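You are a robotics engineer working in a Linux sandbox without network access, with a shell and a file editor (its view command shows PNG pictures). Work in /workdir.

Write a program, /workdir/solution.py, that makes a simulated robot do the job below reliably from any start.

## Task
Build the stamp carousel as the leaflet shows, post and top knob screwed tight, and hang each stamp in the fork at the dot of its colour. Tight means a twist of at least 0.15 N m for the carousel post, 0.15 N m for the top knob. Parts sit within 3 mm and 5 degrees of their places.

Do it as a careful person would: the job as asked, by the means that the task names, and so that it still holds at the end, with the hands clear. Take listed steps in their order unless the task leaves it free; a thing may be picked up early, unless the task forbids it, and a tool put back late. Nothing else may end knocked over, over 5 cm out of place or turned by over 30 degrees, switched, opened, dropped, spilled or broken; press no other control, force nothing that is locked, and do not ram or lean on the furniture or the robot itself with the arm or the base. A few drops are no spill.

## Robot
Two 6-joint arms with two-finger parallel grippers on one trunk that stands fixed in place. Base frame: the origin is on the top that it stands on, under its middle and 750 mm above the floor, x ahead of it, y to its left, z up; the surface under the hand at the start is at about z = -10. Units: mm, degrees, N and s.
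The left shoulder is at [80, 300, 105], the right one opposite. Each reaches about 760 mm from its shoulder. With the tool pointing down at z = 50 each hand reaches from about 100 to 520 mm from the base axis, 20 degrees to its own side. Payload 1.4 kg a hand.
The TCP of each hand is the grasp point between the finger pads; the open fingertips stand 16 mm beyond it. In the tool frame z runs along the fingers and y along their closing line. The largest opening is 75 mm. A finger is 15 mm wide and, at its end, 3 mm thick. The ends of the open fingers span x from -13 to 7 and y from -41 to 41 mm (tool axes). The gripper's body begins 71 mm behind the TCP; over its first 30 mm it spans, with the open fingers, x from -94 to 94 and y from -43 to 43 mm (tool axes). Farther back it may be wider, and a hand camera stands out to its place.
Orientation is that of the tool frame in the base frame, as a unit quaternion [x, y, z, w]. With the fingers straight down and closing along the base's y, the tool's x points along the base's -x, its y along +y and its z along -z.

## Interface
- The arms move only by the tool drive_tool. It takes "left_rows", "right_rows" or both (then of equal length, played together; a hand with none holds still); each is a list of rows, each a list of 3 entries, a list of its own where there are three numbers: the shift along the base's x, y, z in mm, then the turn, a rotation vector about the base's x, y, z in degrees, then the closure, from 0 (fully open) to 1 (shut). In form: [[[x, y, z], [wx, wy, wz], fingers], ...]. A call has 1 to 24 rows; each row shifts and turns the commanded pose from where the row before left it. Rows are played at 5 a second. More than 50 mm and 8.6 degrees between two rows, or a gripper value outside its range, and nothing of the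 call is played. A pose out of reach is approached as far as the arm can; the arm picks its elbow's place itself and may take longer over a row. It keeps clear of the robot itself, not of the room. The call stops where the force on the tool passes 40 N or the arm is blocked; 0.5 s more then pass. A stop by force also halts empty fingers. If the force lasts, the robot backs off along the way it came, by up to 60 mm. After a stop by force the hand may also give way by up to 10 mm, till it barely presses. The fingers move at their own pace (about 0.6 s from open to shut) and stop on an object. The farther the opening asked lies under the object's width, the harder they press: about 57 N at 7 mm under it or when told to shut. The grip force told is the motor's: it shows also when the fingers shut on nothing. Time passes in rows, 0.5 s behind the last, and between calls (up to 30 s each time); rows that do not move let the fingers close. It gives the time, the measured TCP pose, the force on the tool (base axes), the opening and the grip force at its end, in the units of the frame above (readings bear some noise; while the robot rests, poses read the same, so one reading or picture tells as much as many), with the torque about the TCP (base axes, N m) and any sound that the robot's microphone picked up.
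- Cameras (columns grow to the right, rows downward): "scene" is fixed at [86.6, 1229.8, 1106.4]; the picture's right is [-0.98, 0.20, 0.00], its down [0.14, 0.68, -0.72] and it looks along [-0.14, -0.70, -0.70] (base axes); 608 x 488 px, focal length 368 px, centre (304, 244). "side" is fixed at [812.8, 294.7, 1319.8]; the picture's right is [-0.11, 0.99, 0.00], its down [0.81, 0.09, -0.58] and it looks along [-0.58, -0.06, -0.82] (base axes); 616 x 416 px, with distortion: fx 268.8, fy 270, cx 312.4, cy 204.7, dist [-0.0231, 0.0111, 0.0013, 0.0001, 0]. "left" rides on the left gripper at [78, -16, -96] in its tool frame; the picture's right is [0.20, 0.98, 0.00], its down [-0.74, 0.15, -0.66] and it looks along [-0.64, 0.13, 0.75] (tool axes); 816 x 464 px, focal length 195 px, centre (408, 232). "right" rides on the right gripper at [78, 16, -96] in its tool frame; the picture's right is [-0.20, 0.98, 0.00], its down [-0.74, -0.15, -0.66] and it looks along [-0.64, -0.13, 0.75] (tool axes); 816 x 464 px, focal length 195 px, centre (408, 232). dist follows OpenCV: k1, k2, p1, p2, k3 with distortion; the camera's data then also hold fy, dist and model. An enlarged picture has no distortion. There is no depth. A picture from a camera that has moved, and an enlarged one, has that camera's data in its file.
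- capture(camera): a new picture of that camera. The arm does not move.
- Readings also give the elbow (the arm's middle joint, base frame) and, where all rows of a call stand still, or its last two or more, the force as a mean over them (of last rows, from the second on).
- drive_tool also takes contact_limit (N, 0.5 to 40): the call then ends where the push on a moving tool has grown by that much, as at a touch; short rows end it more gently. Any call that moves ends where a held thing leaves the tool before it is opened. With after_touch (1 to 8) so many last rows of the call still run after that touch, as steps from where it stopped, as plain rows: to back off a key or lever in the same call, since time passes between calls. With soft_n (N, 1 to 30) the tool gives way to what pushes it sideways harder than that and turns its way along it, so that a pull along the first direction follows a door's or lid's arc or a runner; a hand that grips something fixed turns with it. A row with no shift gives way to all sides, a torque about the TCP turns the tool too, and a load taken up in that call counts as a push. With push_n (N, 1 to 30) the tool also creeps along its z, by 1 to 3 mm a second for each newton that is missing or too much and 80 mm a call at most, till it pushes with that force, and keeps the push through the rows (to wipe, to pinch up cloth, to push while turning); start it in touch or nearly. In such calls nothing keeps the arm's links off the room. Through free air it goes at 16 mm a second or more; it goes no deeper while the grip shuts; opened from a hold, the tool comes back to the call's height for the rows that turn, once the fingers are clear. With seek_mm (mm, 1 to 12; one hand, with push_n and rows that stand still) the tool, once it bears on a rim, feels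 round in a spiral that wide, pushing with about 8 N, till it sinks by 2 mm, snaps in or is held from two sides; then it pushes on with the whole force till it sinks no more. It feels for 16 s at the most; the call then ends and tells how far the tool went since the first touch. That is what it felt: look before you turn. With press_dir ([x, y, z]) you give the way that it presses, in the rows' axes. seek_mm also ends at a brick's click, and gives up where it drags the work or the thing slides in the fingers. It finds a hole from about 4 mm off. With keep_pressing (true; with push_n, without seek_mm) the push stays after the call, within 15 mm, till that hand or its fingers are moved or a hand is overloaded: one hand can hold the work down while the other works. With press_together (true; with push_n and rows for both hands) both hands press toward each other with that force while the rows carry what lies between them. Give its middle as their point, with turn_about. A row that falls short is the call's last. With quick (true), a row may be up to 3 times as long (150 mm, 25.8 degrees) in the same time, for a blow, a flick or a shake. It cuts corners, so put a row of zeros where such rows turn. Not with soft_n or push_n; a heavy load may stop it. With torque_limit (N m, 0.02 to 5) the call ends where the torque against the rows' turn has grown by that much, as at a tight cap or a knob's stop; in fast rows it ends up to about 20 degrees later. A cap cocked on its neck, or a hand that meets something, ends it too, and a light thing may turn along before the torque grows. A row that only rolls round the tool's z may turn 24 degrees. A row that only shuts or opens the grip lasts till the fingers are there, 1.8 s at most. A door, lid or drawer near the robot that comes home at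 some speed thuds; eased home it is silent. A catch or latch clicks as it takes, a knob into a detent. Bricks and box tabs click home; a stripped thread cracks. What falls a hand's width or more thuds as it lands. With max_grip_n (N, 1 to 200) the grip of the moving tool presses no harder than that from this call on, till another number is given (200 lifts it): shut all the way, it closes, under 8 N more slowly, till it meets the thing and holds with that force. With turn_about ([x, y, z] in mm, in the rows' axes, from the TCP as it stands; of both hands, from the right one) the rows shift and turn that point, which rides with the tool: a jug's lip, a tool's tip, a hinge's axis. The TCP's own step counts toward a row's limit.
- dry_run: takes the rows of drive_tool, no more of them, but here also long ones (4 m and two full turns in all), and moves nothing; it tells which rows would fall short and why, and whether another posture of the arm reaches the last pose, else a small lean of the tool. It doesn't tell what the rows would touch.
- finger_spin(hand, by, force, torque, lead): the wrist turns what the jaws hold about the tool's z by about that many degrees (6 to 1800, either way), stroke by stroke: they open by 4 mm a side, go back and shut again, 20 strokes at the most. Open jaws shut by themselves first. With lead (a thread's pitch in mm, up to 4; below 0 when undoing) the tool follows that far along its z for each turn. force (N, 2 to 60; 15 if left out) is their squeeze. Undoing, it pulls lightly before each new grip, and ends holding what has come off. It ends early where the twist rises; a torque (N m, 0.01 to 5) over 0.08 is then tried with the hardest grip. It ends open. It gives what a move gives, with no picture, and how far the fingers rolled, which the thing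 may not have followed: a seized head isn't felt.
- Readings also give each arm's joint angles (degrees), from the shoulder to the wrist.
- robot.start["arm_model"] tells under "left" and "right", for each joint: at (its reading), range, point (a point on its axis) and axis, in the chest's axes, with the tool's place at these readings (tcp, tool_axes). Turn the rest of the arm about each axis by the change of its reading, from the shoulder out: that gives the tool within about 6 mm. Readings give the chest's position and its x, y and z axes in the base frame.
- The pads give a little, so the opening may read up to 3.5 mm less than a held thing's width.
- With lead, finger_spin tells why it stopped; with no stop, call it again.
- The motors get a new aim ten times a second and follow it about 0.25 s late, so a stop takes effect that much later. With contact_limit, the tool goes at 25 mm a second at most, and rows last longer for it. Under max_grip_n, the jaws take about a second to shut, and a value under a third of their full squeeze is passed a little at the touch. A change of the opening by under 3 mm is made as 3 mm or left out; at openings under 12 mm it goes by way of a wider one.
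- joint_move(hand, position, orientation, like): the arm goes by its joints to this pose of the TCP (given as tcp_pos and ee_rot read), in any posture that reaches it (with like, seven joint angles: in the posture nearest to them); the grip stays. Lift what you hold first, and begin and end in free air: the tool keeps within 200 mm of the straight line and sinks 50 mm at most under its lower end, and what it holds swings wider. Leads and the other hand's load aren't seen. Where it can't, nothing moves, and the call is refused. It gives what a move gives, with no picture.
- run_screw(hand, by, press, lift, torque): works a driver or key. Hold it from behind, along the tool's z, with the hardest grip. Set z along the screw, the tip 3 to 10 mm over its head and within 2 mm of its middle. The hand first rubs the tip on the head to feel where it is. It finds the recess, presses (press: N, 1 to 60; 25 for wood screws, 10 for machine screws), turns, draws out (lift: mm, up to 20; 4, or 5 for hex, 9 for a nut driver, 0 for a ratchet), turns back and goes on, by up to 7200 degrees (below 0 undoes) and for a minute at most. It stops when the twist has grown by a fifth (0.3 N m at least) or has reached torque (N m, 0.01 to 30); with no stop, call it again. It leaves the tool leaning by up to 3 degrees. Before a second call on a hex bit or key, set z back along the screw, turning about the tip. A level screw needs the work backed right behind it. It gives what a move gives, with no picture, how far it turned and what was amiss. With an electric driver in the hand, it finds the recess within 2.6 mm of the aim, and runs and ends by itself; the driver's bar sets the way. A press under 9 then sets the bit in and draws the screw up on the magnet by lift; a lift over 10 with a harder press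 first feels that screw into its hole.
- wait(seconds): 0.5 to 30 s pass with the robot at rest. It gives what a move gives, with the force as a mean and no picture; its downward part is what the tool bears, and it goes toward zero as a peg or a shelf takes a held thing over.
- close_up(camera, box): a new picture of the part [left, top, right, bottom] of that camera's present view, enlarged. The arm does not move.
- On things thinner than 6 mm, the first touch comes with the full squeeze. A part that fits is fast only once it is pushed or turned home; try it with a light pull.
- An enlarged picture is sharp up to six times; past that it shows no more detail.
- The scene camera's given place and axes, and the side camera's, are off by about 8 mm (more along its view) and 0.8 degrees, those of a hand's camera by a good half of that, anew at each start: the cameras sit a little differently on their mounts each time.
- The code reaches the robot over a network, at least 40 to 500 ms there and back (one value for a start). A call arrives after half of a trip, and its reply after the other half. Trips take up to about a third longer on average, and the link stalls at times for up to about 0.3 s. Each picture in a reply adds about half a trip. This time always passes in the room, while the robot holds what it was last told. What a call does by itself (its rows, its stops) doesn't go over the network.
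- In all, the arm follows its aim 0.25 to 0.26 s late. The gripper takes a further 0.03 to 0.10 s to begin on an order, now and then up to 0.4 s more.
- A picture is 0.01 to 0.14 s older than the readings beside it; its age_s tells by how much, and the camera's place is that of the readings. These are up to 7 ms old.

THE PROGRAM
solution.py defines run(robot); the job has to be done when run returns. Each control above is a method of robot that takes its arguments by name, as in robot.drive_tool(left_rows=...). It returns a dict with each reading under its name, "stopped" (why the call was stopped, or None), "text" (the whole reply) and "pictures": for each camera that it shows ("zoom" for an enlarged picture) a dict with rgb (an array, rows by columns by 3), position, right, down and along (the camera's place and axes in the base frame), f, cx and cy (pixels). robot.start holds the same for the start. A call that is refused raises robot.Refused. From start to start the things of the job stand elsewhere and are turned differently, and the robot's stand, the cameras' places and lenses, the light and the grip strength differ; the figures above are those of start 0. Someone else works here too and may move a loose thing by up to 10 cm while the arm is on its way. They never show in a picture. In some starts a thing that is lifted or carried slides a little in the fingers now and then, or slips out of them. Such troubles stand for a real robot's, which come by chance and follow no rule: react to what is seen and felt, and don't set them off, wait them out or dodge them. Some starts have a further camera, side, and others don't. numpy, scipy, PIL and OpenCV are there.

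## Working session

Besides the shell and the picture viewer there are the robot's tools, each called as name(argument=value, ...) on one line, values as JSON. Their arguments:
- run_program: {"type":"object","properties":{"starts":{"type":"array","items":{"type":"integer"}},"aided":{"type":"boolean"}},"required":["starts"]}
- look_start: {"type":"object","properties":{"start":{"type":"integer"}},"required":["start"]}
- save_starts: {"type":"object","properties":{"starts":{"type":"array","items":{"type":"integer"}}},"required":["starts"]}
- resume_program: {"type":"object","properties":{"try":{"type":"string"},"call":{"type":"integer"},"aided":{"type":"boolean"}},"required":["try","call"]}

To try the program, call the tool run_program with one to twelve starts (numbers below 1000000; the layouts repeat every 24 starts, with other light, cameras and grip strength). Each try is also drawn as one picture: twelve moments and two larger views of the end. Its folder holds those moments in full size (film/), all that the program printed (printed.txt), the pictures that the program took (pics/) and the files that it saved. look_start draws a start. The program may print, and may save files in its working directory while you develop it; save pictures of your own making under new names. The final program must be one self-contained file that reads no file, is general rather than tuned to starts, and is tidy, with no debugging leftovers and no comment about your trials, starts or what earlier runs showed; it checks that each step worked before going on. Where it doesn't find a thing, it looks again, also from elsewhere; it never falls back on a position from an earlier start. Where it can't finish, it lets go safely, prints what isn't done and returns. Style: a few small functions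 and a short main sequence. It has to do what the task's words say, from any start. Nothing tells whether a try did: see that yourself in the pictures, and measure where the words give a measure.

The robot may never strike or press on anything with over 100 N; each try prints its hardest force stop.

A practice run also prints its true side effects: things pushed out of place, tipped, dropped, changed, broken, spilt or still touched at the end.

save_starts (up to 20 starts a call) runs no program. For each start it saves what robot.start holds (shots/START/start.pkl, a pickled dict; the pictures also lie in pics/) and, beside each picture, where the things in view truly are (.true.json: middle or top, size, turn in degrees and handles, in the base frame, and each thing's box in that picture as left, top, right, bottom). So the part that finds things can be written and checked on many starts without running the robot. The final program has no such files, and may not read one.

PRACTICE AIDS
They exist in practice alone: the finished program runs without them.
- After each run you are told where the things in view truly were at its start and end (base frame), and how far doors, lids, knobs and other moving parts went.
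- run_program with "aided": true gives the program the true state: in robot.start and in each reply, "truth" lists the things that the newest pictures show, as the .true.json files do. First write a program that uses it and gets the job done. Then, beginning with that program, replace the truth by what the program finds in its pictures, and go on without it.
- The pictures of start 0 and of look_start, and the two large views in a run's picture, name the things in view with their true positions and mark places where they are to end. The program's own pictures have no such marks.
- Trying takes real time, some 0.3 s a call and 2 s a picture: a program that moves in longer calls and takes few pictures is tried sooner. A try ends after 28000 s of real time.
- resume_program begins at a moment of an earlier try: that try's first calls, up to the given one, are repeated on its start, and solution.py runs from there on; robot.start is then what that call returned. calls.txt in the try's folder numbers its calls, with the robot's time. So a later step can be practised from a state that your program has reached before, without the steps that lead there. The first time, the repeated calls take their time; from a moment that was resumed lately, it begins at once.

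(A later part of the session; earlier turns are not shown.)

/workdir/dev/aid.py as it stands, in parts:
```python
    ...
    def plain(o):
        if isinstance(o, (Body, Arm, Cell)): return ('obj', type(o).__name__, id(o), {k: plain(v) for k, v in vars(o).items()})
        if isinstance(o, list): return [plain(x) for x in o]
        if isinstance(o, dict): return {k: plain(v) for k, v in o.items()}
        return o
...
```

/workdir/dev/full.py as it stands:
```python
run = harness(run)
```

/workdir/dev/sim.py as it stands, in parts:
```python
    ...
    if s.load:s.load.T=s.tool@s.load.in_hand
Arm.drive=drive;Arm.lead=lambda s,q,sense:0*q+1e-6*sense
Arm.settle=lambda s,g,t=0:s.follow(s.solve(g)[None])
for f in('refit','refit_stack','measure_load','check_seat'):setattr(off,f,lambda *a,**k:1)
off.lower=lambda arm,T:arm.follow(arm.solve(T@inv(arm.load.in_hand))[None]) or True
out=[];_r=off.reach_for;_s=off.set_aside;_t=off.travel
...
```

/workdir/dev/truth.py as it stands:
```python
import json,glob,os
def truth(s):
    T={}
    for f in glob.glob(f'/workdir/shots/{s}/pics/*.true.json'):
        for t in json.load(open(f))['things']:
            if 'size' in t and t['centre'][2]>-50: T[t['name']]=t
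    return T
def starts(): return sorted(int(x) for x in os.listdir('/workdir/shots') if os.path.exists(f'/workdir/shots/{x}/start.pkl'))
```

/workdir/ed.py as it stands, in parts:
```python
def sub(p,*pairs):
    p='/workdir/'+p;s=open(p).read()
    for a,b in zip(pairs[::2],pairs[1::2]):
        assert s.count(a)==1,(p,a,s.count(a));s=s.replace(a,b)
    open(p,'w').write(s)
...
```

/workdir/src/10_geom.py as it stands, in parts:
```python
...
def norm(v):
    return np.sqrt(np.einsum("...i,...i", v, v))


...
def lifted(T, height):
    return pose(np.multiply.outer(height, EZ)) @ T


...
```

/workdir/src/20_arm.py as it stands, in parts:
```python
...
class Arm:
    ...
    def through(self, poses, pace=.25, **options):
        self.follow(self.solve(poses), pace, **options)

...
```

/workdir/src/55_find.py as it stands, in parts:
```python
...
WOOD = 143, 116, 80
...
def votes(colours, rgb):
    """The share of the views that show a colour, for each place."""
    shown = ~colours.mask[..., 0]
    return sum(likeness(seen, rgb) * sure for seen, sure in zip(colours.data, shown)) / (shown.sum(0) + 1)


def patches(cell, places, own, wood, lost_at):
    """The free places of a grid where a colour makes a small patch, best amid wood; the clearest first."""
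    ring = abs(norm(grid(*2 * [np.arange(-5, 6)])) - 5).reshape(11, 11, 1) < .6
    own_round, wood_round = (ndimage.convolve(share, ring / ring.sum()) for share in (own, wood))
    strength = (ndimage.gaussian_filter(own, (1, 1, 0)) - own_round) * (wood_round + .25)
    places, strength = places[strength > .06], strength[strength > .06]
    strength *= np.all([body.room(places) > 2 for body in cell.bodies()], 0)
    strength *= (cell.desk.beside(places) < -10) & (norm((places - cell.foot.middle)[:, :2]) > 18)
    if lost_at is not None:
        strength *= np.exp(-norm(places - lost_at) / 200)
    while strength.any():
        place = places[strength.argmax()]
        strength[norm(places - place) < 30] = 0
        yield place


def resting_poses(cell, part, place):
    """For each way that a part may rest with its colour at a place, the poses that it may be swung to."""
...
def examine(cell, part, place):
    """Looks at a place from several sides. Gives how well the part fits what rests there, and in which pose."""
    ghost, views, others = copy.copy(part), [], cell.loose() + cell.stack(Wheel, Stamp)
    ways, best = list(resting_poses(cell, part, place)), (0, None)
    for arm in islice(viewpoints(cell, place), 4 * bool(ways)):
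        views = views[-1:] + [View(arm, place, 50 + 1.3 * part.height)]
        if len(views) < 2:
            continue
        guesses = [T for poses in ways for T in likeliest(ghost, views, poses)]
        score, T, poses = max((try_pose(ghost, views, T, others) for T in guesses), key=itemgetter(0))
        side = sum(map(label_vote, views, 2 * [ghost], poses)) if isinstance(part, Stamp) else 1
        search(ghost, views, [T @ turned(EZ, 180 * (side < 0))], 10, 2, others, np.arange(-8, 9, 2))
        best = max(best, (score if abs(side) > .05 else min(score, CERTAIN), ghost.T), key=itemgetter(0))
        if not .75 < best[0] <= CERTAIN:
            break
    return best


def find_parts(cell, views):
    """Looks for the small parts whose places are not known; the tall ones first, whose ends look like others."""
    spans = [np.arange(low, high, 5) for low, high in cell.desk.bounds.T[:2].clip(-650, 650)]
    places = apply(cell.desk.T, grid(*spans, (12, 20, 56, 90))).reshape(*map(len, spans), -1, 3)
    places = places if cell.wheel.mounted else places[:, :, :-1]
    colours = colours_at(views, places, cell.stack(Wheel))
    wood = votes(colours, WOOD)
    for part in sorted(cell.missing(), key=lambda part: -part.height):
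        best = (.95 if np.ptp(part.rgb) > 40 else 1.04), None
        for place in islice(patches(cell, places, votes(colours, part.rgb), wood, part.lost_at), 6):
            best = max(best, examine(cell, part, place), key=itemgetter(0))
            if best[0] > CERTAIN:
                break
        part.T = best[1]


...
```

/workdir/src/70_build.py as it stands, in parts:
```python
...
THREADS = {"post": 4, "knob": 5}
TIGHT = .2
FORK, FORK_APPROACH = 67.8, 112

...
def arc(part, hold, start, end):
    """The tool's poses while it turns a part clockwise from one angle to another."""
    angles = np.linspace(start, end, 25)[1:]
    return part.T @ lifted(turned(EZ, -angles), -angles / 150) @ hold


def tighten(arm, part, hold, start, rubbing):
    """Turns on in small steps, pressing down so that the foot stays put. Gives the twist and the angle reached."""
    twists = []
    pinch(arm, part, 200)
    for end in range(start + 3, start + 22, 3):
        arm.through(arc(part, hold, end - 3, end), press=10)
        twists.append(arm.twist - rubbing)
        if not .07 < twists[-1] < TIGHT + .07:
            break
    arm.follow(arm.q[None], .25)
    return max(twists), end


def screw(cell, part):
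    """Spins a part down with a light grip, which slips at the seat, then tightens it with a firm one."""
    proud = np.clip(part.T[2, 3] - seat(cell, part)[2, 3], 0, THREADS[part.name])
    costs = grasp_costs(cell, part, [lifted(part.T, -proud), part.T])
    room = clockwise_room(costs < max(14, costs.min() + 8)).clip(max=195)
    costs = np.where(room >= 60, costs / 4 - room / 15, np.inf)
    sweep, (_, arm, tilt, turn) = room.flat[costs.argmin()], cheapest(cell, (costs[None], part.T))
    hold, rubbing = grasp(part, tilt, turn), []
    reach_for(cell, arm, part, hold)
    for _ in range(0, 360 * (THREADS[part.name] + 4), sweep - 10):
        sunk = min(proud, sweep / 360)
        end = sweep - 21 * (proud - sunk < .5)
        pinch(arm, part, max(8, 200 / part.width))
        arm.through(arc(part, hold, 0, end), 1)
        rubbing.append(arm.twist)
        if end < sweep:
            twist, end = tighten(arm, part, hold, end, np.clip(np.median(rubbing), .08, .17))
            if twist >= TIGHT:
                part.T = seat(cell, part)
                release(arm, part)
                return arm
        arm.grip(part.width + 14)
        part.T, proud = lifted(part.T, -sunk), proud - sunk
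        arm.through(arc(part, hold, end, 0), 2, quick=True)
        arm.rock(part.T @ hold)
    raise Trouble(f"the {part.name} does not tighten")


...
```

```bash
cd /workdir && python3 - <<'E'
from ed import *
sub('src/70_build.py','TIGHT = .2\n','TIGHT, FIRM = .22, .31\nTIGHTENING_TURN = 36\n',
'''    for end in range(start + 3, start + 22, 3):
        arm.through(arc(part, hold, end - 3, end), press=10)''','''    for end in start + np.arange(4, TIGHTENING_TURN + 1, 4):
        arm.through(arc(part, hold, end - 4, end), press=10)''','< TIGHT + .07:','< FIRM:',
'room >= 60','room >= 75',
'''    for _ in range(0, 360 * (THREADS[part.name] + 4), sweep - 10):
        sunk = min(proud, sweep / 360)
        end = sweep - 21 * (proud - sunk < .5)
''','''    for _ in range(0, 360 * (THREADS[part.name] + 4), sweep - TIGHTENING_TURN):
        end = sweep - TIGHTENING_TURN * (proud - sweep / 360 < .5)
''','''        part.T, proud = lifted(part.T, -sunk), proud - sunk
''','''        sunk = min(proud, end / 360)
        part.T, proud = lifted(part.T, -sunk), proud - sunk
''')
sub('src/55_find.py','def patches(cell, places, own, wood, lost_at):\n    """The free places of a grid where a colour makes a small patch, best amid wood; the clearest first."""',
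'def patches(cell, part, places, own, plain):\n    """The places of a grid where a part\'s colour makes a small patch, best on plain ground; the clearest first."""',
'own_round, wood_round = (ndimage.convolve(share, ring / ring.sum()) for share in (own, wood))','own_round, plain_round = (ndimage.convolve(share, ring / ring.sum()) for share in (own, plain))',
'(wood_round + .25)','(plain_round + .25)',
'''    if lost_at is not None:
        strength *= np.exp(-norm(places - lost_at) / 200)''','''    if part.lost_at is not None:
        strength *= np.exp(-norm(places - part.lost_at) / 200)''',
'''< 30] = 0
        yield place''','''< 30] = 0
        if list(resting_poses(cell, part, place)):
            yield place''',
'4 * bool(ways)','4',
'''    wood = votes(colours, WOOD)
''','''    plain = votes(colours, WOOD)
    plain[..., 3:] = .5
''','patches(cell, places, votes(colours, part.rgb), wood, part.lost_at)','patches(cell, part, places, votes(colours, part.rgb), plain)')
E
./mk.sh src/*.py dev/rec.py dev/aid.py dev/full.py; cd dev; timeout 500 python3 sim.py 0 1 2 3
```

```text
Traceback (most recent call last):
  File "/workdir/dev/sim.py", line 61, in <module>
    try:do(cell,p)
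        ~~^^^^^^^^
  File "/workdir/dev/sim.py", line 34, in do
    try:return install(cell,p)
               ~~~~~~~^^^^^^^^
  File "/workdir/src/70_build.py", line 140, in install
    arm = stack_on(cell, part)
  File "/workdir/src/70_build.py", line 16, in stack_on
    arm, spin = fetch(cell, part, foot.T @ lifted(np.eye(4), [seat, tip + 22]))
                ~~~~~^^^^^^^^^^^^^^^^^^^^^^^^^^^^^^^^^^^^^^^^^^^^^^^^^^^^^^^^^^
  File "/workdir/src/60_skills.py", line 214, in fetch
    set_aside(cell, part, leaving)
    ~~~~~~~~~^^^^^^^^^^^^^^^^^^^^^
  File "/workdir/dev/sim.py", line 18, in sa
    def sa(cell,part,*a):out.append('('+part.name[:3]);_s(cell,part,*a);out.append(')')
                                                       ~~^^^^^^^^^^^^^^
  File "/workdir/src/60_skills.py", line 190, in set_aside
    pick(cell, arm, part, grasp(part, tilt, turn))
    ~~~~^^^^^^^^^^^^^^^^^^^^^^^^^^^^^^^^^^^^^^^^^^
  File "/workdir/src/60_skills.py", line 86, in pick
    clasp(cell, arm, part, hold)
    ~~~~~^^^^^^^^^^^^^^^^^^^^^^^
  File "/workdir/src/60_skills.py", line 79, in clasp
    reach_for(cell, arm, part, hold)
    ~~~~~~~~~^^^^^^^^^^^^^^^^^^^^^^^
  File "/workdir/dev/sim.py", line 16, in rf
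    arm.w=part.width;r=_r(cell,arm,part,hold);out.append(f"{arm.name[0].upper()}{180-np.degrees(np.arctan2(-hold[2,0],hold[2,2]))%360:.0f}");return r
                       ~~^^^^^^^^^^^^^^^^^^^^
  File "/workdir/src/60_skills.py", line 62, in reach_for
    travel(cell, arm, arm.solve(part.T @ backed(hold, part)))
    ~~~~~~^^^^^^^^^^^^^^^^^^^^^^^^^^^^^^^^^^^^^^^^^^^^^^^^^^^
  File "/workdir/src/40_plan.py", line 114, in travel
    arm.follow(best[1], .8 if arm.load else 1.)
    ~~~~~~~~~~^^^^^^^^^^^^^^^^^^^^^^^^^^^^^^^^^
  File "/workdir/src/20_arm.py", line 121, in follow
    self.drive(self.paced(self.aims(path, sense[1:], press), pace), **options)
                          ~~~~~~~~~^^^^^^^^^^^^^^^^^^^^^^^^
  File "/workdir/src/20_arm.py", line 115, in aims
    return np.clip(q - self.error(q, sense) + self.lead(q, sense, press), LOWEST - 1.8, HIGHEST + 1.8)
                                              ~~~~~~~~~^^^^^^^^^^^^^^^^^
TypeError: <lambda>() takes 3 positional arguments but 4 were given
```

```bash
cd /workdir/dev; sed -i 's/Arm.lead=lambda s,q,sense:/Arm.lead=lambda s,q,sense,press=0:/' sim.py; timeout 500 python3 sim.py 0 1 2 3
```

```text
Traceback (most recent call last):
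  File "/workdir/dev/sim.py", line 61, in <module>
    try:do(cell,p)
        ~~^^^^^^^^
  File "/workdir/dev/sim.py", line 34, in do
    try:return install(cell,p)
               ~~~~~~~^^^^^^^^
  File "/workdir/src/70_build.py", line 140, in install
    arm = stack_on(cell, part)
  File "/workdir/src/70_build.py", line 22, in stack_on
    if above < 10 and lower(arm, foot.T @ lifted(spin, seat), min(2.7, tip - seat - 3.2)):
                      ~~~~~^^^^^^^^^^^^^^^^^^^^^^^^^^^^^^^^^^^^^^^^^^^^^^^^^^^^^^^^^^^^^^
TypeError: <lambda>() takes 2 positional arguments but 3 were given
```

```bash
cd /workdir/dev; sed -i 's/off.lower=lambda arm,T:/off.lower=lambda arm,T,s=0:/' sim.py; timeout 500 python3 sim.py 0 1 2 3 2>&1 | tail
```

```text
0  pos:(posL105)L55L0 col:L8 whe:(bluL0)L24 spa:L24 kno:L16L0 yel:(blaL8)L8 gre:(greL-90)(greL-55)L16 blu:L8 red:L16 bla:L8 ora:L8 whi:L8 pur:L8 12s
1  pos:R-55R8 col:R16 whe:(bluR8)R24 spa:R24 kno:R40R16 yel:(whiR8)R8 gre:R16 blu:R8 red:R8 bla:R8 ora:R16 whi:R16 pur:R16 7s
2  pos:(posL-70)R-55R24 col:R16 whe:R32 spa:(spaL-12)R24 kno:R48R24 yel:(whiR8)R16 gre:(blaR8)R16 blu:R16 red:R16 bla:R16 ora:R16 whi:R-25 pur:(purR62)R16 12s
3  pos:L32L16 col:L16 whe:L32 spa:L24 kno:L16L24 yel:L16 gre:(bluL8)L16 blu:L16 red:L16 bla:L16 ora:L16 whi:L24 pur:(purL24)L16 5s
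```

run_program(starts=[0,3,6,11,20,2,9,14,21,22,15,17], aided=true)

```text
start 0: the program ran to its end; ended at 2012 s after 696 calls; force stops 0; side effects: none; picture: runs/031_start0/film.png
truly, at the start (base frame, mm): carousel foot middle [300.0, 230.0, 4.0], turned -134.0 degrees; brass collar middle [396.0, 276.0, -4.0], turned 67.0 degrees; red urgent stamp middle [132.0, -27.0, 26.0], turned -108.0 degrees; blue copy stamp middle [209.0, 176.0, 20.0], turned 16.0 degrees; green paid stamp middle [147.0, -95.0, 1.0], turned 121.0 degrees; yellow draft stamp middle [145.0, 152.0, 28.0], turned -140.0 degrees; purple filed stamp middle [126.0, 57.0, 28.0], turned -140.0 degrees; white sent stamp middle [284.0, 25.0, 28.0], turned -124.0 degrees; orange void stamp middle [73.0, 77.0, 28.0], turned -80.0 degrees; black checked stamp middle [280.0, 99.0, 20.0], turned -71.0 degrees; stamp wheel middle [558.0, 337.0, 8.0], turned -140.0 degrees; nylon spacer middle [423.0, 578.0, -5.0], turned -167.0 degrees; carousel post middle [517.0, 150.0, -1.0], turned 77.0 degrees; top knob middle [455.0, 474.0, 3.0], turned 128.0 degrees; carousel parts board middle [527.0, 346.0, 0.0], turned -140.0 degrees; carousel leaflet middle [522.0, -26.0, 123.0], turned -140.0 degrees
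truly, at the end (base frame, mm): carousel foot middle [299.0, 231.0, 4.0], turned -135.0 degrees; brass collar middle [299.0, 231.0, 64.0], turned 60.0 degrees; red urgent stamp middle [274.0, 294.0, 61.0], turned -160.0 degrees; blue copy stamp middle [237.0, 258.0, 61.0], turned -114.0 degrees; green paid stamp middle [236.0, 205.0, 61.0], turned -73.0 degrees; yellow draft stamp middle [271.0, 167.0, 61.0], turned -24.0 degrees; purple filed stamp middle [324.0, 166.0, 61.0], turned 22.0 degrees; white sent stamp middle [361.0, 202.0, 61.0], turned 66.0 degrees; orange void stamp middle [362.0, 253.0, 61.0], turned 112.0 degrees; black checked stamp middle [327.0, 293.0, 61.0], turned 156.0 degrees; stamp wheel middle [299.0, 230.0, 79.0], turned -159.0 degrees; nylon spacer middle [299.0, 230.0, 93.0], turned 123.0 degrees; carousel post middle [299.0, 231.0, 57.0], turned 21.0 degrees; top knob middle [299.0, 231.0, 111.0], turned 77.0 degrees; carousel parts board middle [528.0, 344.0, 0.0], turned -140.0 degrees; carousel leaflet middle [522.0, -26.0, 123.0], turned -140.0 degrees
Setback with the wheel: stopped in row 7 (left hand): the held thing left the tool; the commanded pose is now the measured one
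The carousel is built and all stamps hang.

start 3: the program ran to its end; ended at 1145 s after 385 calls; force stops 0; side effects: car wheel is still touched; picture: runs/031_start3/film.png
truly, at the start (base frame, mm): carousel foot middle [395.0, 155.0, 8.0], turned 43.0 degrees; brass collar middle [455.0, 247.0, 0.0], turned -110.0 degrees; red urgent stamp middle [237.0, -94.0, 32.0], turned -125.0 degrees; blue copy stamp middle [284.0, 76.0, 29.0], turned -156.0 degrees; green paid stamp middle [285.0, -130.0, 32.0], turned -107.0 degrees; yellow draft stamp middle [209.0, 71.0, 32.0], turned -132.0 degrees; purple filed stamp middle [166.0, -61.0, 29.0], turned -164.0 degrees; white sent stamp middle [330.0, -64.0, 32.0], turned -55.0 degrees; orange void stamp middle [131.0, 54.0, 30.0], turned -21.0 degrees; black checked stamp middle [290.0, 13.0, 32.0], turned 57.0 degrees; stamp wheel middle [624.0, 292.0, 12.0], turned -134.0 degrees; nylon spacer middle [447.0, 499.0, -1.0], turned -162.0 degrees; carousel post middle [611.0, 154.0, 53.0], turned -134.0 degrees; top knob middle [403.0, 554.0, 7.0], turned -179.0 degrees; carousel parts board middle [593.0, 297.0, 4.0], turned -134.0 degrees; stamp board middle [251.0, -17.0, -2.0], turned -132.0 degrees
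truly, at the end (base frame, mm): carousel foot middle [395.0, 155.0, 8.0], turned 43.0 degrees; brass collar middle [395.0, 155.0, 68.0], turned -157.0 degrees; red urgent stamp middle [237.0, -94.0, 32.0], turned -125.0 degrees; blue copy stamp middle [284.0, 76.0, 29.0], turned -156.0 degrees; green paid stamp middle [285.0, -130.0, 32.0], turned -107.0 degrees; purple filed stamp middle [166.0, -61.0, 29.0], turned -164.0 degrees; white sent stamp middle [330.0, -64.0, 32.0], turned -55.0 degrees; black checked stamp middle [290.0, 13.0, 32.0], turned 57.0 degrees; stamp wheel middle [420.0, 145.0, 262.0], turned -104.0 degrees; nylon spacer middle [447.0, 499.0, -1.0], turned -162.0 degrees; carousel post middle [395.0, 155.0, 61.0], turned -130.0 degrees; top knob middle [403.0, 554.0, 7.0], turned -179.0 degrees; stamp board middle [251.0, -17.0, -2.0], turned -132.0 degrees; carousel leaflet middle [604.0, -57.0, 127.0], turned -134.0 degrees; carousel parts board middle [593.0, 297.0, 4.0], turned -134.0 degrees; network board middle [411.0, -295.0, -262.0], turned -134.0 degrees
Setback with the wheel: the wheel is not where it was
Setback with the wheel: the wheel does not go down
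Setback with the wheel: no place to leave the wheel
Setback with the wheel: no place to leave the wheel
Setback with the wheel: no place to leave the wheel
Setback with the wheel: no place to leave the wheel
Setback with the wheel: no place to leave the wheel
Not done: wheel, spacer, knob, yellow stamp, green stamp, blue stamp, red stamp, black stamp, orange stamp, white stamp, purple stamp

start 6: the program ran to its end; ended at 2271 s after 759 calls; force stops 0; side effects: none; picture: runs/031_start6/film.png
truly, at the start (base frame, mm): carousel foot middle [381.0, -17.0, 14.0], turned 46.0 degrees; brass collar middle [431.0, 128.0, 11.0], turned 5.0 degrees; red urgent stamp middle [351.0, -245.0, 38.0], turned -94.0 degrees; blue copy stamp middle [297.0, -164.0, 38.0], turned -94.0 degrees; green paid stamp middle [429.0, -240.0, 38.0], turned 102.0 degrees; yellow draft stamp middle [237.0, -160.0, 38.0], turned -94.0 degrees; purple filed stamp middle [301.0, -277.0, 38.0], turned -173.0 degrees; white sent stamp middle [439.0, -182.0, 38.0], turned 97.0 degrees; orange void stamp middle [145.0, -213.0, 30.0], turned 6.0 degrees; black checked stamp middle [344.0, -172.0, 38.0], turned 120.0 degrees; stamp wheel middle [407.0, 271.0, 17.0], turned -97.0 degrees; nylon spacer middle [280.0, 276.0, 13.0], turned -153.0 degrees; carousel post middle [479.0, 154.0, 59.0], turned -97.0 degrees; top knob middle [161.0, 383.0, 12.0], turned -51.0 degrees; carousel parts board middle [379.0, 256.0, 9.0], turned -97.0 degrees; stamp board middle [324.0, -204.0, 4.0], turned -94.0 degrees
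truly, at the end (base frame, mm): carousel foot middle [381.0, -17.0, 14.0], turned 46.0 degrees; brass collar middle [381.0, -17.0, 74.0], turned 22.0 degrees; red urgent stamp middle [332.0, 31.0, 71.0], turned -137.0 degrees; blue copy stamp middle [312.0, -17.0, 71.0], turned -87.0 degrees; green paid stamp middle [333.0, -65.0, 71.0], turned -45.0 degrees; yellow draft stamp middle [381.0, -86.0, 71.0], turned 1.0 degrees; purple filed stamp middle [428.0, -65.0, 71.0], turned 44.0 degrees; white sent stamp middle [448.0, -17.0, 71.0], turned 91.0 degrees; orange void stamp middle [429.0, 30.0, 71.0], turned 133.0 degrees; black checked stamp middle [381.0, 51.0, 71.0], turned -180.0 degrees; stamp wheel middle [381.0, -17.0, 89.0], turned -135.0 degrees; nylon spacer middle [381.0, -17.0, 103.0], turned 162.0 degrees; carousel post middle [381.0, -17.0, 67.0], turned -127.0 degrees; top knob middle [381.0, -17.0, 121.0], turned 53.0 degrees; carousel parts board middle [379.0, 256.0, 9.0], turned -97.0 degrees; stamp board middle [324.0, -204.0, 4.0], turned -95.0 degrees
The carousel is built and all stamps hang.

start 11: the program ran to its end; ended at 1959 s after 700 calls; force stops 0; side effects: none; picture: runs/031_start11/film.png
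truly, at the start (base frame, mm): carousel foot middle [369.0, 111.0, 7.0], turned 88.0 degrees; brass collar middle [515.0, 137.0, 7.0], turned 25.0 degrees; red urgent stamp middle [161.0, -73.0, 31.0], turned 130.0 degrees; blue copy stamp middle [221.0, 51.0, 31.0], turned 107.0 degrees; green paid stamp middle [216.0, -103.0, 31.0], turned -141.0 degrees; yellow draft stamp middle [163.0, 85.0, 31.0], turned -141.0 degrees; purple filed stamp middle [120.0, -29.0, 31.0], turned 94.0 degrees; white sent stamp middle [256.0, -63.0, 31.0], turned -14.0 degrees; orange void stamp middle [31.0, 127.0, 23.0], turned -17.0 degrees; black checked stamp middle [238.0, -9.0, 31.0], turned -141.0 degrees; stamp wheel middle [581.0, 258.0, 11.0], turned -141.0 degrees; nylon spacer middle [499.0, 491.0, -2.0], turned 52.0 degrees; carousel post middle [566.0, 53.0, 2.0], turned 130.0 degrees; top knob middle [498.0, 376.0, 14.0], turned 102.0 degrees; carousel parts board middle [551.0, 267.0, 3.0], turned -141.0 degrees; carousel leaflet middle [546.0, -98.0, 126.0], turned -142.0 degrees
truly, at the end (base frame, mm): carousel foot middle [369.0, 111.0, 7.0], turned 88.0 degrees; brass collar middle [369.0, 111.0, 67.0], turned 1.0 degrees; red urgent stamp middle [371.0, 179.0, 64.0], turned 177.0 degrees; blue copy stamp middle [323.0, 161.0, 64.0], turned -137.0 degrees; green paid stamp middle [301.0, 114.0, 64.0], turned -92.0 degrees; yellow draft stamp middle [319.0, 65.0, 64.0], turned -47.0 degrees; purple filed stamp middle [365.0, 44.0, 64.0], turned -2.0 degrees; white sent stamp middle [414.0, 61.0, 64.0], turned 41.0 degrees; orange void stamp middle [436.0, 109.0, 64.0], turned 87.0 degrees; black checked stamp middle [419.0, 158.0, 64.0], turned 132.0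 degrees; stamp wheel middle [369.0, 111.0, 82.0], turned 177.0 degrees; nylon spacer middle [369.0, 111.0, 96.0], turned -26.0 degrees; carousel post middle [369.0, 111.0, 60.0], turned 29.0 degrees; top knob middle [369.0, 111.0, 114.0], turned 47.0 degrees; carousel leaflet middle [546.0, -99.0, 126.0], turned -142.0 degrees; carousel parts board middle [551.0, 267.0, 3.0], turned -141.0 degrees
The carousel is built and all stamps hang.

start 20: the program ran to its end; ended at 2211 s after 774 calls; force stops 0; side effects: none; picture: runs/031_start20/film.png
truly, at the start (base frame, mm): carousel foot middle [304.0, 177.0, 9.0], turned 140.0 degrees; brass collar middle [384.0, 295.0, 8.0], turned 73.0 degrees; red urgent stamp middle [163.0, -37.0, 33.0], turned -10.0 degrees; blue copy stamp middle [182.0, 78.0, 33.0], turned -137.0 degrees; green paid stamp middle [207.0, -62.0, 33.0], turned -137.0 degrees; yellow draft stamp middle [141.0, 122.0, 33.0], turned -137.0 degrees; purple filed stamp middle [85.0, -45.0, 6.0], turned -21.0 degrees; white sent stamp middle [298.0, 24.0, 31.0], turned -172.0 degrees; orange void stamp middle [-46.0, 160.0, 25.0], turned -24.0 degrees; black checked stamp middle [250.0, 117.0, 11.0], turned -12.0 degrees; stamp wheel middle [536.0, 307.0, 12.0], turned -136.0 degrees; nylon spacer middle [457.0, 509.0, 0.0], turned -118.0 degrees; carousel post middle [518.0, 170.0, 54.0], turned -136.0 degrees; top knob middle [503.0, 447.0, 15.0], turned -127.0 degrees; carousel parts board middle [505.0, 313.0, 4.0], turned -136.0 degrees; carousel leaflet middle [531.0, -29.0, 127.0], turned -139.0 degrees
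truly, at the end (base frame, mm): carousel foot middle [304.0, 177.0, 9.0], turned 139.0 degrees; red urgent stamp middle [276.0, 238.0, 66.0], turned -164.0 degrees; blue copy stamp middle [239.0, 201.0, 66.0], turned -113.0 degrees; green paid stamp middle [241.0, 148.0, 66.0], turned -65.0 degrees; yellow draft stamp middle [281.0, 113.0, 66.0], turned -20.0 degrees; purple filed stamp middle [333.0, 117.0, 66.0], turned 25.0 degrees; white sent stamp middle [368.0, 155.0, 66.0], turned 71.0 degrees; orange void stamp middle [366.0, 206.0, 66.0], turned 116.0 degrees; black checked stamp middle [327.0, 240.0, 66.0], turned 159.0 degrees; stamp wheel middle [304.0, 178.0, 83.0], turned -155.0 degrees; nylon spacer middle [304.0, 177.0, 98.0], turned 167.0 degrees; carousel post middle [304.0, 177.0, 62.0], turned -153.0 degrees; top knob middle [304.0, 177.0, 116.0], turned -174.0 degrees; carousel parts board middle [505.0, 314.0, 4.0], turned -136.0 degrees; carousel leaflet middle [531.0, -29.0, 127.0], turned -139.0 degrees; stamp board middle [175.0, 30.0, -1.0], turned -137.0 degrees
Setback with the purple stamp: no way to bring the purple stamp to its place
The carousel is built and all stamps hang.

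start 2: the program ran to its end; ended at 4212 s after 1170 calls; force stops 0; side effects: none; picture: runs/031_start2/film.png
truly, at the start (base frame, mm): carousel foot middle [408.0, -111.0, 6.0], turned 75.0 degrees; brass collar middle [408.0, -2.0, -2.0], turned 70.0 degrees; red urgent stamp middle [402.0, -340.0, 30.0], turned -86.0 degrees; blue copy stamp middle [346.0, -268.0, 30.0], turned -112.0 degrees; green paid stamp middle [462.0, -336.0, 30.0], turned -86.0 degrees; yellow draft stamp middle [277.0, -272.0, 30.0], turned -86.0 degrees; purple filed stamp middle [386.0, -414.0, 4.0], turned 46.0 degrees; white sent stamp middle [457.0, -260.0, 30.0], turned -86.0 degrees; orange void stamp middle [174.0, -396.0, 22.0], turned -151.0 degrees; black checked stamp middle [397.0, -264.0, 30.0], turned -86.0 degrees; stamp wheel middle [374.0, 170.0, 10.0], turned -86.0 degrees; nylon spacer middle [77.0, 155.0, -3.0], turned -94.0 degrees; carousel post middle [507.0, 32.0, 1.0], turned -20.0 degrees; top knob middle [167.0, 253.0, 5.0], turned 65.0 degrees; stamp board middle [369.0, -304.0, -4.0], turned -86.0 degrees; carousel parts board middle [349.0, 151.0, 2.0], turned -86.0 degrees
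truly, at the end (base frame, mm): carousel foot middle [408.0, -111.0, 6.0], turned 75.0 degrees; red urgent stamp middle [472.0, -131.0, 63.0], turned 74.0 degrees; blue copy stamp middle [467.0, -79.0, 63.0], turned 120.0 degrees; green paid stamp middle [427.0, -47.0, 63.0], turned 164.0 degrees; yellow draft stamp middle [375.0, -52.0, 63.0], turned -152.0 degrees; purple filed stamp middle [343.0, -92.0, 63.0], turned -106.0 degrees; white sent stamp middle [349.0, -144.0, 63.0], turned -62.0 degrees; orange void stamp middle [389.0, -176.0, 63.0], turned -17.0 degrees; black checked stamp middle [440.0, -171.0, 63.0], turned 30.0 degrees; stamp wheel middle [408.0, -111.0, 81.0], turned 74.0 degrees; nylon spacer middle [408.0, -111.0, 95.0], turned -131.0 degrees; carousel post middle [408.0, -111.0, 59.0], turned 135.0 degrees; top knob middle [408.0, -111.0, 113.0], turned -38.0 degrees; stamp board middle [370.0, -304.0, -4.0], turned -86.0 degrees; carousel parts board middle [349.0, 151.0, 2.0], turned -86.0 degrees; carousel leaflet middle [644.0, -50.0, 125.0], turned -87.0 degrees
Setback with the wheel: the wheel does not go down
Setback with the wheel: the wheel does not go down
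Setback with the wheel: the wheel does not go down
Setback with the wheel: the wheel is not where it was
The carousel is built and all stamps hang.

start 9: the program ran to its end; ended at 1993 s after 686 calls; force stops 0; side effects: none; picture: runs/031_start9/film.png
truly, at the start (base frame, mm): carousel foot middle [393.0, 160.0, 5.0], turned -148.0 degrees; brass collar middle [506.0, 178.0, -3.0], turned 87.0 degrees; red urgent stamp middle [204.0, -50.0, 29.0], turned 143.0 degrees; blue copy stamp middle [301.0, 112.0, 21.0], turned 152.0 degrees; green paid stamp middle [271.0, -105.0, 29.0], turned 58.0 degrees; yellow draft stamp middle [222.0, 97.0, 29.0], turned -141.0 degrees; purple filed stamp middle [183.0, 12.0, 29.0], turned 26.0 degrees; white sent stamp middle [337.0, 61.0, 21.0], turned 120.0 degrees; orange void stamp middle [54.0, 145.0, 21.0], turned 4.0 degrees; black checked stamp middle [250.0, 38.0, 29.0], turned -176.0 degrees; stamp wheel middle [653.0, 278.0, 9.0], turned -138.0 degrees; nylon spacer middle [548.0, 497.0, -4.0], turned 13.0 degrees; carousel post middle [574.0, 121.0, 0.0], turned 48.0 degrees; top knob middle [596.0, 417.0, 12.0], turned -136.0 degrees; carousel parts board middle [622.0, 285.0, 1.0], turned -138.0 degrees; stamp board middle [250.0, 4.0, -5.0], turned -141.0 degrees
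truly, at the end (base frame, mm): carousel foot middle [393.0, 162.0, 5.0], turned -150.0 degrees; brass collar middle [392.0, 162.0, 65.0], turned 84.0 degrees; red urgent stamp middle [351.0, 216.0, 63.0], turned -144.0 degrees; blue copy stamp middle [325.0, 172.0, 63.0], turned -98.0 degrees; green paid stamp middle [339.0, 122.0, 63.0], turned -52.0 degrees; yellow draft stamp middle [383.0, 94.0, 63.0], turned -7.0 degrees; purple filed stamp middle [433.0, 109.0, 63.0], turned 38.0 degrees; white sent stamp middle [459.0, 153.0, 63.0], turned 82.0 degrees; orange void stamp middle [445.0, 204.0, 63.0], turned 127.0 degrees; black checked stamp middle [401.0, 230.0, 63.0], turned 170.0 degrees; stamp wheel middle [392.0, 162.0, 80.0], turned -142.0 degrees; nylon spacer middle [392.0, 162.0, 94.0], turned -40.0 degrees; carousel post middle [393.0, 162.0, 58.0], turned 150.0 degrees; top knob middle [393.0, 162.0, 113.0], turned -169.0 degrees; stamp board middle [250.0, 4.0, -5.0], turned -141.0 degrees; carousel leaflet middle [596.0, -87.0, 124.0], turned -141.0 degrees
The carousel is built and all stamps hang.

start 14: the program ran to its end; ended at 2285 s after 826 calls; force stops 0; side effects: none; picture: runs/031_start14/film.png
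truly, at the start (base frame, mm): carousel foot middle [352.0, 97.0, 8.0], turned -43.0 degrees; brass collar middle [493.0, 240.0, 7.0], turned -44.0 degrees; red urgent stamp middle [214.0, -61.0, 32.0], turned 61.0 degrees; blue copy stamp middle [240.0, 22.0, 32.0], turned -180.0 degrees; green paid stamp middle [275.0, -97.0, 32.0], turned -133.0 degrees; yellow draft stamp middle [195.0, 82.0, 32.0], turned -133.0 degrees; purple filed stamp middle [176.0, -28.0, 32.0], turned 81.0 degrees; white sent stamp middle [419.0, -12.0, 24.0], turned -122.0 degrees; orange void stamp middle [73.0, 98.0, 24.0], turned 104.0 degrees; black checked stamp middle [297.0, -6.0, 32.0], turned 92.0 degrees; stamp wheel middle [585.0, 313.0, 11.0], turned -133.0 degrees; nylon spacer middle [482.0, 516.0, -2.0], turned -87.0 degrees; carousel post middle [550.0, 92.0, 2.0], turned -89.0 degrees; top knob middle [520.0, 472.0, 14.0], turned 114.0 degrees; carousel parts board middle [553.0, 318.0, 3.0], turned -133.0 degrees; stamp board middle [235.0, -8.0, -2.0], turned -133.0 degrees
truly, at the end (base frame, mm): carousel foot middle [352.0, 96.0, 8.0], turned -43.0 degrees; red urgent stamp middle [320.0, 156.0, 65.0], turned -153.0 degrees; blue copy stamp middle [287.0, 116.0, 65.0], turned -108.0 degrees; green paid stamp middle [292.0, 64.0, 65.0], turned -62.0 degrees; yellow draft stamp middle [333.0, 32.0, 65.0], turned -18.0 degrees; purple filed stamp middle [384.0, 38.0, 65.0], turned 29.0 degrees; white sent stamp middle [417.0, 78.0, 65.0], turned 73.0 degrees; orange void stamp middle [411.0, 130.0, 65.0], turned 118.0 degrees; black checked stamp middle [370.0, 161.0, 65.0], turned 163.0 degrees; stamp wheel middle [352.0, 97.0, 82.0], turned -151.0 degrees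; nylon spacer middle [352.0, 97.0, 96.0], turned -115.0 degrees; carousel post middle [352.0, 96.0, 60.0], turned -55.0 degrees; top knob middle [352.0, 96.0, 115.0], turned 54.0 degrees; carousel parts board middle [554.0, 317.0, 3.0], turned -133.0 degrees; stamp board middle [235.0, -8.0, -2.0], turned -133.0 degrees; carousel leaflet middle [590.0, -52.0, 126.0], turned -133.0 degrees
truly, parts that move: desktop drawer slides from 0 (shut) to 200 (open) mm: 200 at the start, 200 to 200 on the way, 200 at the end
Setback with the post: stopped in row 10 (left hand): the held thing left the tool; the commanded pose is now the measured one
The carousel is built and all stamps hang.

start 21: the program ran to its end; ended at 2246 s after 774 calls; force stops 0; side effects: none; picture: runs/031_start21/film.png
truly, at the start (base frame, mm): carousel foot middle [383.0, 155.0, 13.0], turned -128.0 degrees; brass collar middle [426.0, 265.0, 5.0], turned 16.0 degrees; red urgent stamp middle [197.0, -118.0, 10.0], turned 157.0 degrees; blue copy stamp middle [325.0, 60.0, 29.0], turned -140.0 degrees; green paid stamp middle [263.0, -121.0, 37.0], turned -147.0 degrees; yellow draft stamp middle [222.0, 43.0, 37.0], turned -51.0 degrees; purple filed stamp middle [196.0, -9.0, 37.0], turned -137.0 degrees; white sent stamp middle [397.0, 7.0, 29.0], turned 163.0 degrees; orange void stamp middle [156.0, 36.0, 37.0], turned -137.0 degrees; black checked stamp middle [293.0, -1.0, 37.0], turned -137.0 degrees; stamp wheel middle [617.0, 288.0, 17.0], turned -137.0 degrees; nylon spacer middle [481.0, 487.0, 4.0], turned -33.0 degrees; carousel post middle [596.0, 152.0, 58.0], turned -137.0 degrees; top knob middle [598.0, 452.0, 20.0], turned 130.0 degrees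; carousel parts board middle [587.0, 295.0, 9.0], turned -137.0 degrees; stamp board middle [244.0, -5.0, 3.0], turned -137.0 degrees
truly, at the end (base frame, mm): carousel foot middle [382.0, 155.0, 13.0], turned -127.0 degrees; red urgent stamp middle [355.0, 218.0, 71.0], turned -160.0 degrees; blue copy stamp middle [317.0, 181.0, 71.0], turned -112.0 degrees; green paid stamp middle [318.0, 129.0, 71.0], turned -66.0 degrees; yellow draft stamp middle [356.0, 93.0, 71.0], turned -21.0 degrees; purple filed stamp middle [408.0, 94.0, 71.0], turned 23.0 degrees; white sent stamp middle [443.0, 130.0, 71.0], turned 68.0 degrees; orange void stamp middle [443.0, 182.0, 71.0], turned 112.0 degrees; black checked stamp middle [407.0, 219.0, 71.0], turned 156.0 degrees; stamp wheel middle [381.0, 156.0, 88.0], turned -157.0 degrees; nylon spacer middle [381.0, 155.0, 102.0], turned -88.0 degrees; carousel post middle [382.0, 155.0, 66.0], turned -150.0 degrees; top knob middle [382.0, 155.0, 121.0], turned 85.0 degrees; stamp board middle [244.0, -5.0, 3.0], turned -137.0 degrees; carousel parts board middle [586.0, 295.0, 9.0], turned -137.0 degrees; carousel leaflet middle [608.0, -51.0, 132.0], turned -138.0 degrees
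truly, parts that move: desktop drawer slides from 0 (shut) to 200 (open) mm: 200 at the start, 200 to 200 on the way, 200 at the end
Setback with the red stamp: the red stamp does not sit right
The carousel is built and all stamps hang.

start 22: the program ran to its end; ended at 1946 s after 703 calls; force stops 0; side effects: none; picture: runs/031_start22/film.png
truly, at the start (base frame, mm): carousel foot middle [425.0, 148.0, 4.0], turned 130.0 degrees; brass collar middle [490.0, 236.0, 1.0], turned -115.0 degrees; red urgent stamp middle [232.0, -39.0, 28.0], turned -139.0 degrees; blue copy stamp middle [303.0, 123.0, 20.0], turned 40.0 degrees; green paid stamp middle [223.0, -146.0, 1.0], turned -33.0 degrees; yellow draft stamp middle [220.0, 83.0, 28.0], turned 23.0 degrees; purple filed stamp middle [173.0, -21.0, 28.0], turned 62.0 degrees; white sent stamp middle [317.0, -28.0, 28.0], turned 172.0 degrees; orange void stamp middle [55.0, 120.0, 20.0], turned -34.0 degrees; black checked stamp middle [346.0, 68.0, 20.0], turned -176.0 degrees; stamp wheel middle [631.0, 286.0, 8.0], turned -139.0 degrees; nylon spacer middle [491.0, 496.0, -5.0], turned 64.0 degrees; carousel post middle [605.0, 150.0, 49.0], turned -139.0 degrees; top knob middle [548.0, 380.0, 11.0], turned 133.0 degrees; carousel parts board middle [600.0, 294.0, 0.0], turned -139.0 degrees; stamp board middle [241.0, 9.0, -6.0], turned -139.0 degrees
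truly, at the end (base frame, mm): carousel foot middle [425.0, 148.0, 4.0], turned 129.0 degrees; brass collar middle [425.0, 148.0, 64.0], turned -43.0 degrees; red urgent stamp middle [410.0, 216.0, 62.0], turned -168.0 degrees; blue copy stamp middle [368.0, 185.0, 62.0], turned -123.0 degrees; green paid stamp middle [360.0, 134.0, 62.0], turned -76.0 degrees; yellow draft stamp middle [389.0, 92.0, 62.0], turned -31.0 degrees; purple filed stamp middle [439.0, 83.0, 62.0], turned 13.0 degrees; white sent stamp middle [483.0, 112.0, 62.0], turned 57.0 degrees; orange void stamp middle [491.0, 163.0, 62.0], turned 102.0 degrees; black checked stamp middle [462.0, 205.0, 62.0], turned 147.0 degrees; stamp wheel middle [425.0, 148.0, 79.0], turned -167.0 degrees; nylon spacer middle [425.0, 148.0, 93.0], turned -30.0 degrees; carousel post middle [425.0, 148.0, 57.0], turned -154.0 degrees; top knob middle [425.0, 148.0, 112.0], turned 102.0 degrees; stamp board middle [241.0, 9.0, -6.0], turned -139.0 degrees; carousel leaflet middle [578.0, -69.0, 123.0], turned -137.0 degrees
The carousel is built and all stamps hang.

start 15: the program ran to its end; ended at 2329 s after 853 calls; force stops 0; side effects: none; picture: runs/031_start15/film.png
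truly, at the start (base frame, mm): carousel foot middle [350.0, 141.0, 13.0], turned -53.0 degrees; brass collar middle [351.0, 288.0, 5.0], turned -83.0 degrees; red urgent stamp middle [155.0, -11.0, 37.0], turned 33.0 degrees; blue copy stamp middle [174.0, 127.0, 37.0], turned -155.0 degrees; green paid stamp middle [195.0, -37.0, 37.0], turned -139.0 degrees; yellow draft stamp middle [135.0, 149.0, 37.0], turned -139.0 degrees; purple filed stamp middle [124.0, 47.0, 37.0], turned -69.0 degrees; white sent stamp middle [252.0, 12.0, 37.0], turned -139.0 degrees; orange void stamp middle [5.0, 139.0, 29.0], turned 179.0 degrees; black checked stamp middle [246.0, 75.0, 37.0], turned 116.0 degrees; stamp wheel middle [567.0, 346.0, 17.0], turned -132.0 degrees; nylon spacer middle [513.0, 498.0, 12.0], turned -19.0 degrees; carousel post middle [501.0, 180.0, 11.0], turned -179.0 degrees; top knob middle [476.0, 459.0, 20.0], turned -92.0 degrees; carousel parts board middle [536.0, 350.0, 9.0], turned -132.0 degrees; carousel leaflet middle [513.0, -27.0, 132.0], turned -139.0 degrees
truly, at the end (base frame, mm): carousel foot middle [350.0, 142.0, 13.0], turned -53.0 degrees; red urgent stamp middle [332.0, 207.0, 70.0], turned -164.0 degrees; blue copy stamp middle [291.0, 176.0, 70.0], turned -121.0 degrees; green paid stamp middle [285.0, 126.0, 70.0], turned -76.0 degrees; yellow draft stamp middle [315.0, 83.0, 70.0], turned -32.0 degrees; purple filed stamp middle [367.0, 77.0, 70.0], turned 14.0 degrees; white sent stamp middle [407.0, 107.0, 70.0], turned 59.0 degrees; orange void stamp middle [415.0, 159.0, 70.0], turned 104.0 degrees; black checked stamp middle [383.0, 200.0, 70.0], turned 149.0 degrees; stamp wheel middle [350.0, 142.0, 88.0],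 turned -166.0 degrees; nylon spacer middle [350.0, 142.0, 102.0], turned -66.0 degrees; carousel post middle [350.0, 142.0, 66.0], turned 127.0 degrees; top knob middle [350.0, 142.0, 120.0], turned -140.0 degrees; carousel parts board middle [537.0, 349.0, 9.0], turned -132.0 degrees; carousel leaflet middle [513.0, -27.0, 132.0], turned -139.0 degrees; stamp board middle [165.0, 53.0, 3.0], turned -139.0 degrees
Setback with the purple stamp: stopped in row 5 (left hand): the held thing left the tool; the commanded pose is now the measured one
Setback with the purple stamp: the purple stamp is not where it was
The carousel is built and all stamps hang.

start 17: the program ran to its end; ended at 1883 s after 621 calls; force stops 0; side effects: none; picture: runs/031_start17/film.png
truly, at the start (base frame, mm): carousel foot middle [328.0, 163.0, 13.0], turned 36.0 degrees; brass collar middle [515.0, 188.0, 13.0], turned 63.0 degrees; red urgent stamp middle [211.0, -55.0, 37.0], turned -137.0 degrees; blue copy stamp middle [208.0, 28.0, 37.0], turned 38.0 degrees; green paid stamp middle [252.0, -99.0, 37.0], turned -137.0 degrees; yellow draft stamp middle [185.0, 85.0, 37.0], turned -137.0 degrees; purple filed stamp middle [151.0, -9.0, 37.0], turned 150.0 degrees; white sent stamp middle [339.0, 12.0, 29.0], turned -122.0 degrees; orange void stamp middle [107.0, 28.0, 37.0], turned 143.0 degrees; black checked stamp middle [289.0, -37.0, 37.0], turned 82.0 degrees; stamp wheel middle [586.0, 298.0, 17.0], turned -136.0 degrees; nylon spacer middle [502.0, 393.0, 12.0], turned -144.0 degrees; carousel post middle [528.0, 106.0, 8.0], turned 54.0 degrees; top knob middle [479.0, 532.0, 12.0], turned 132.0 degrees; carousel parts board middle [555.0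, 304.0, 9.0], turned -136.0 degrees; stamp board middle [219.0, -7.0, 3.0], turned -137.0 degrees
truly, at the end (base frame, mm): carousel foot middle [328.0, 163.0, 13.0], turned 36.0 degrees; brass collar middle [328.0, 163.0, 73.0], turned 45.0 degrees; red urgent stamp middle [299.0, 225.0, 70.0], turned -156.0 degrees; blue copy stamp middle [265.0, 185.0, 70.0], turned -110.0 degrees; green paid stamp middle [268.0, 134.0, 70.0], turned -67.0 degrees; yellow draft stamp middle [306.0, 99.0, 70.0], turned -20.0 degrees; purple filed stamp middle [358.0, 103.0, 70.0], turned 25.0 degrees; white sent stamp middle [393.0, 140.0, 70.0], turned 70.0 degrees; orange void stamp middle [389.0, 192.0, 70.0], turned 115.0 degrees; black checked stamp middle [351.0, 227.0, 70.0], turned 158.0 degrees; stamp wheel middle [329.0, 163.0, 88.0], turned -155.0 degrees; nylon spacer middle [328.0, 163.0, 102.0], turned -177.0 degrees; carousel post middle [328.0, 163.0, 66.0], turned -154.0 degrees; top knob middle [328.0, 163.0, 120.0], turned 70.0 degrees; carousel parts board middle [555.0, 304.0, 9.0], turned -136.0 degrees; stamp board middle [219.0, -7.0, 3.0], turned -137.0 degrees
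The carousel is built and all stamps hang.
```

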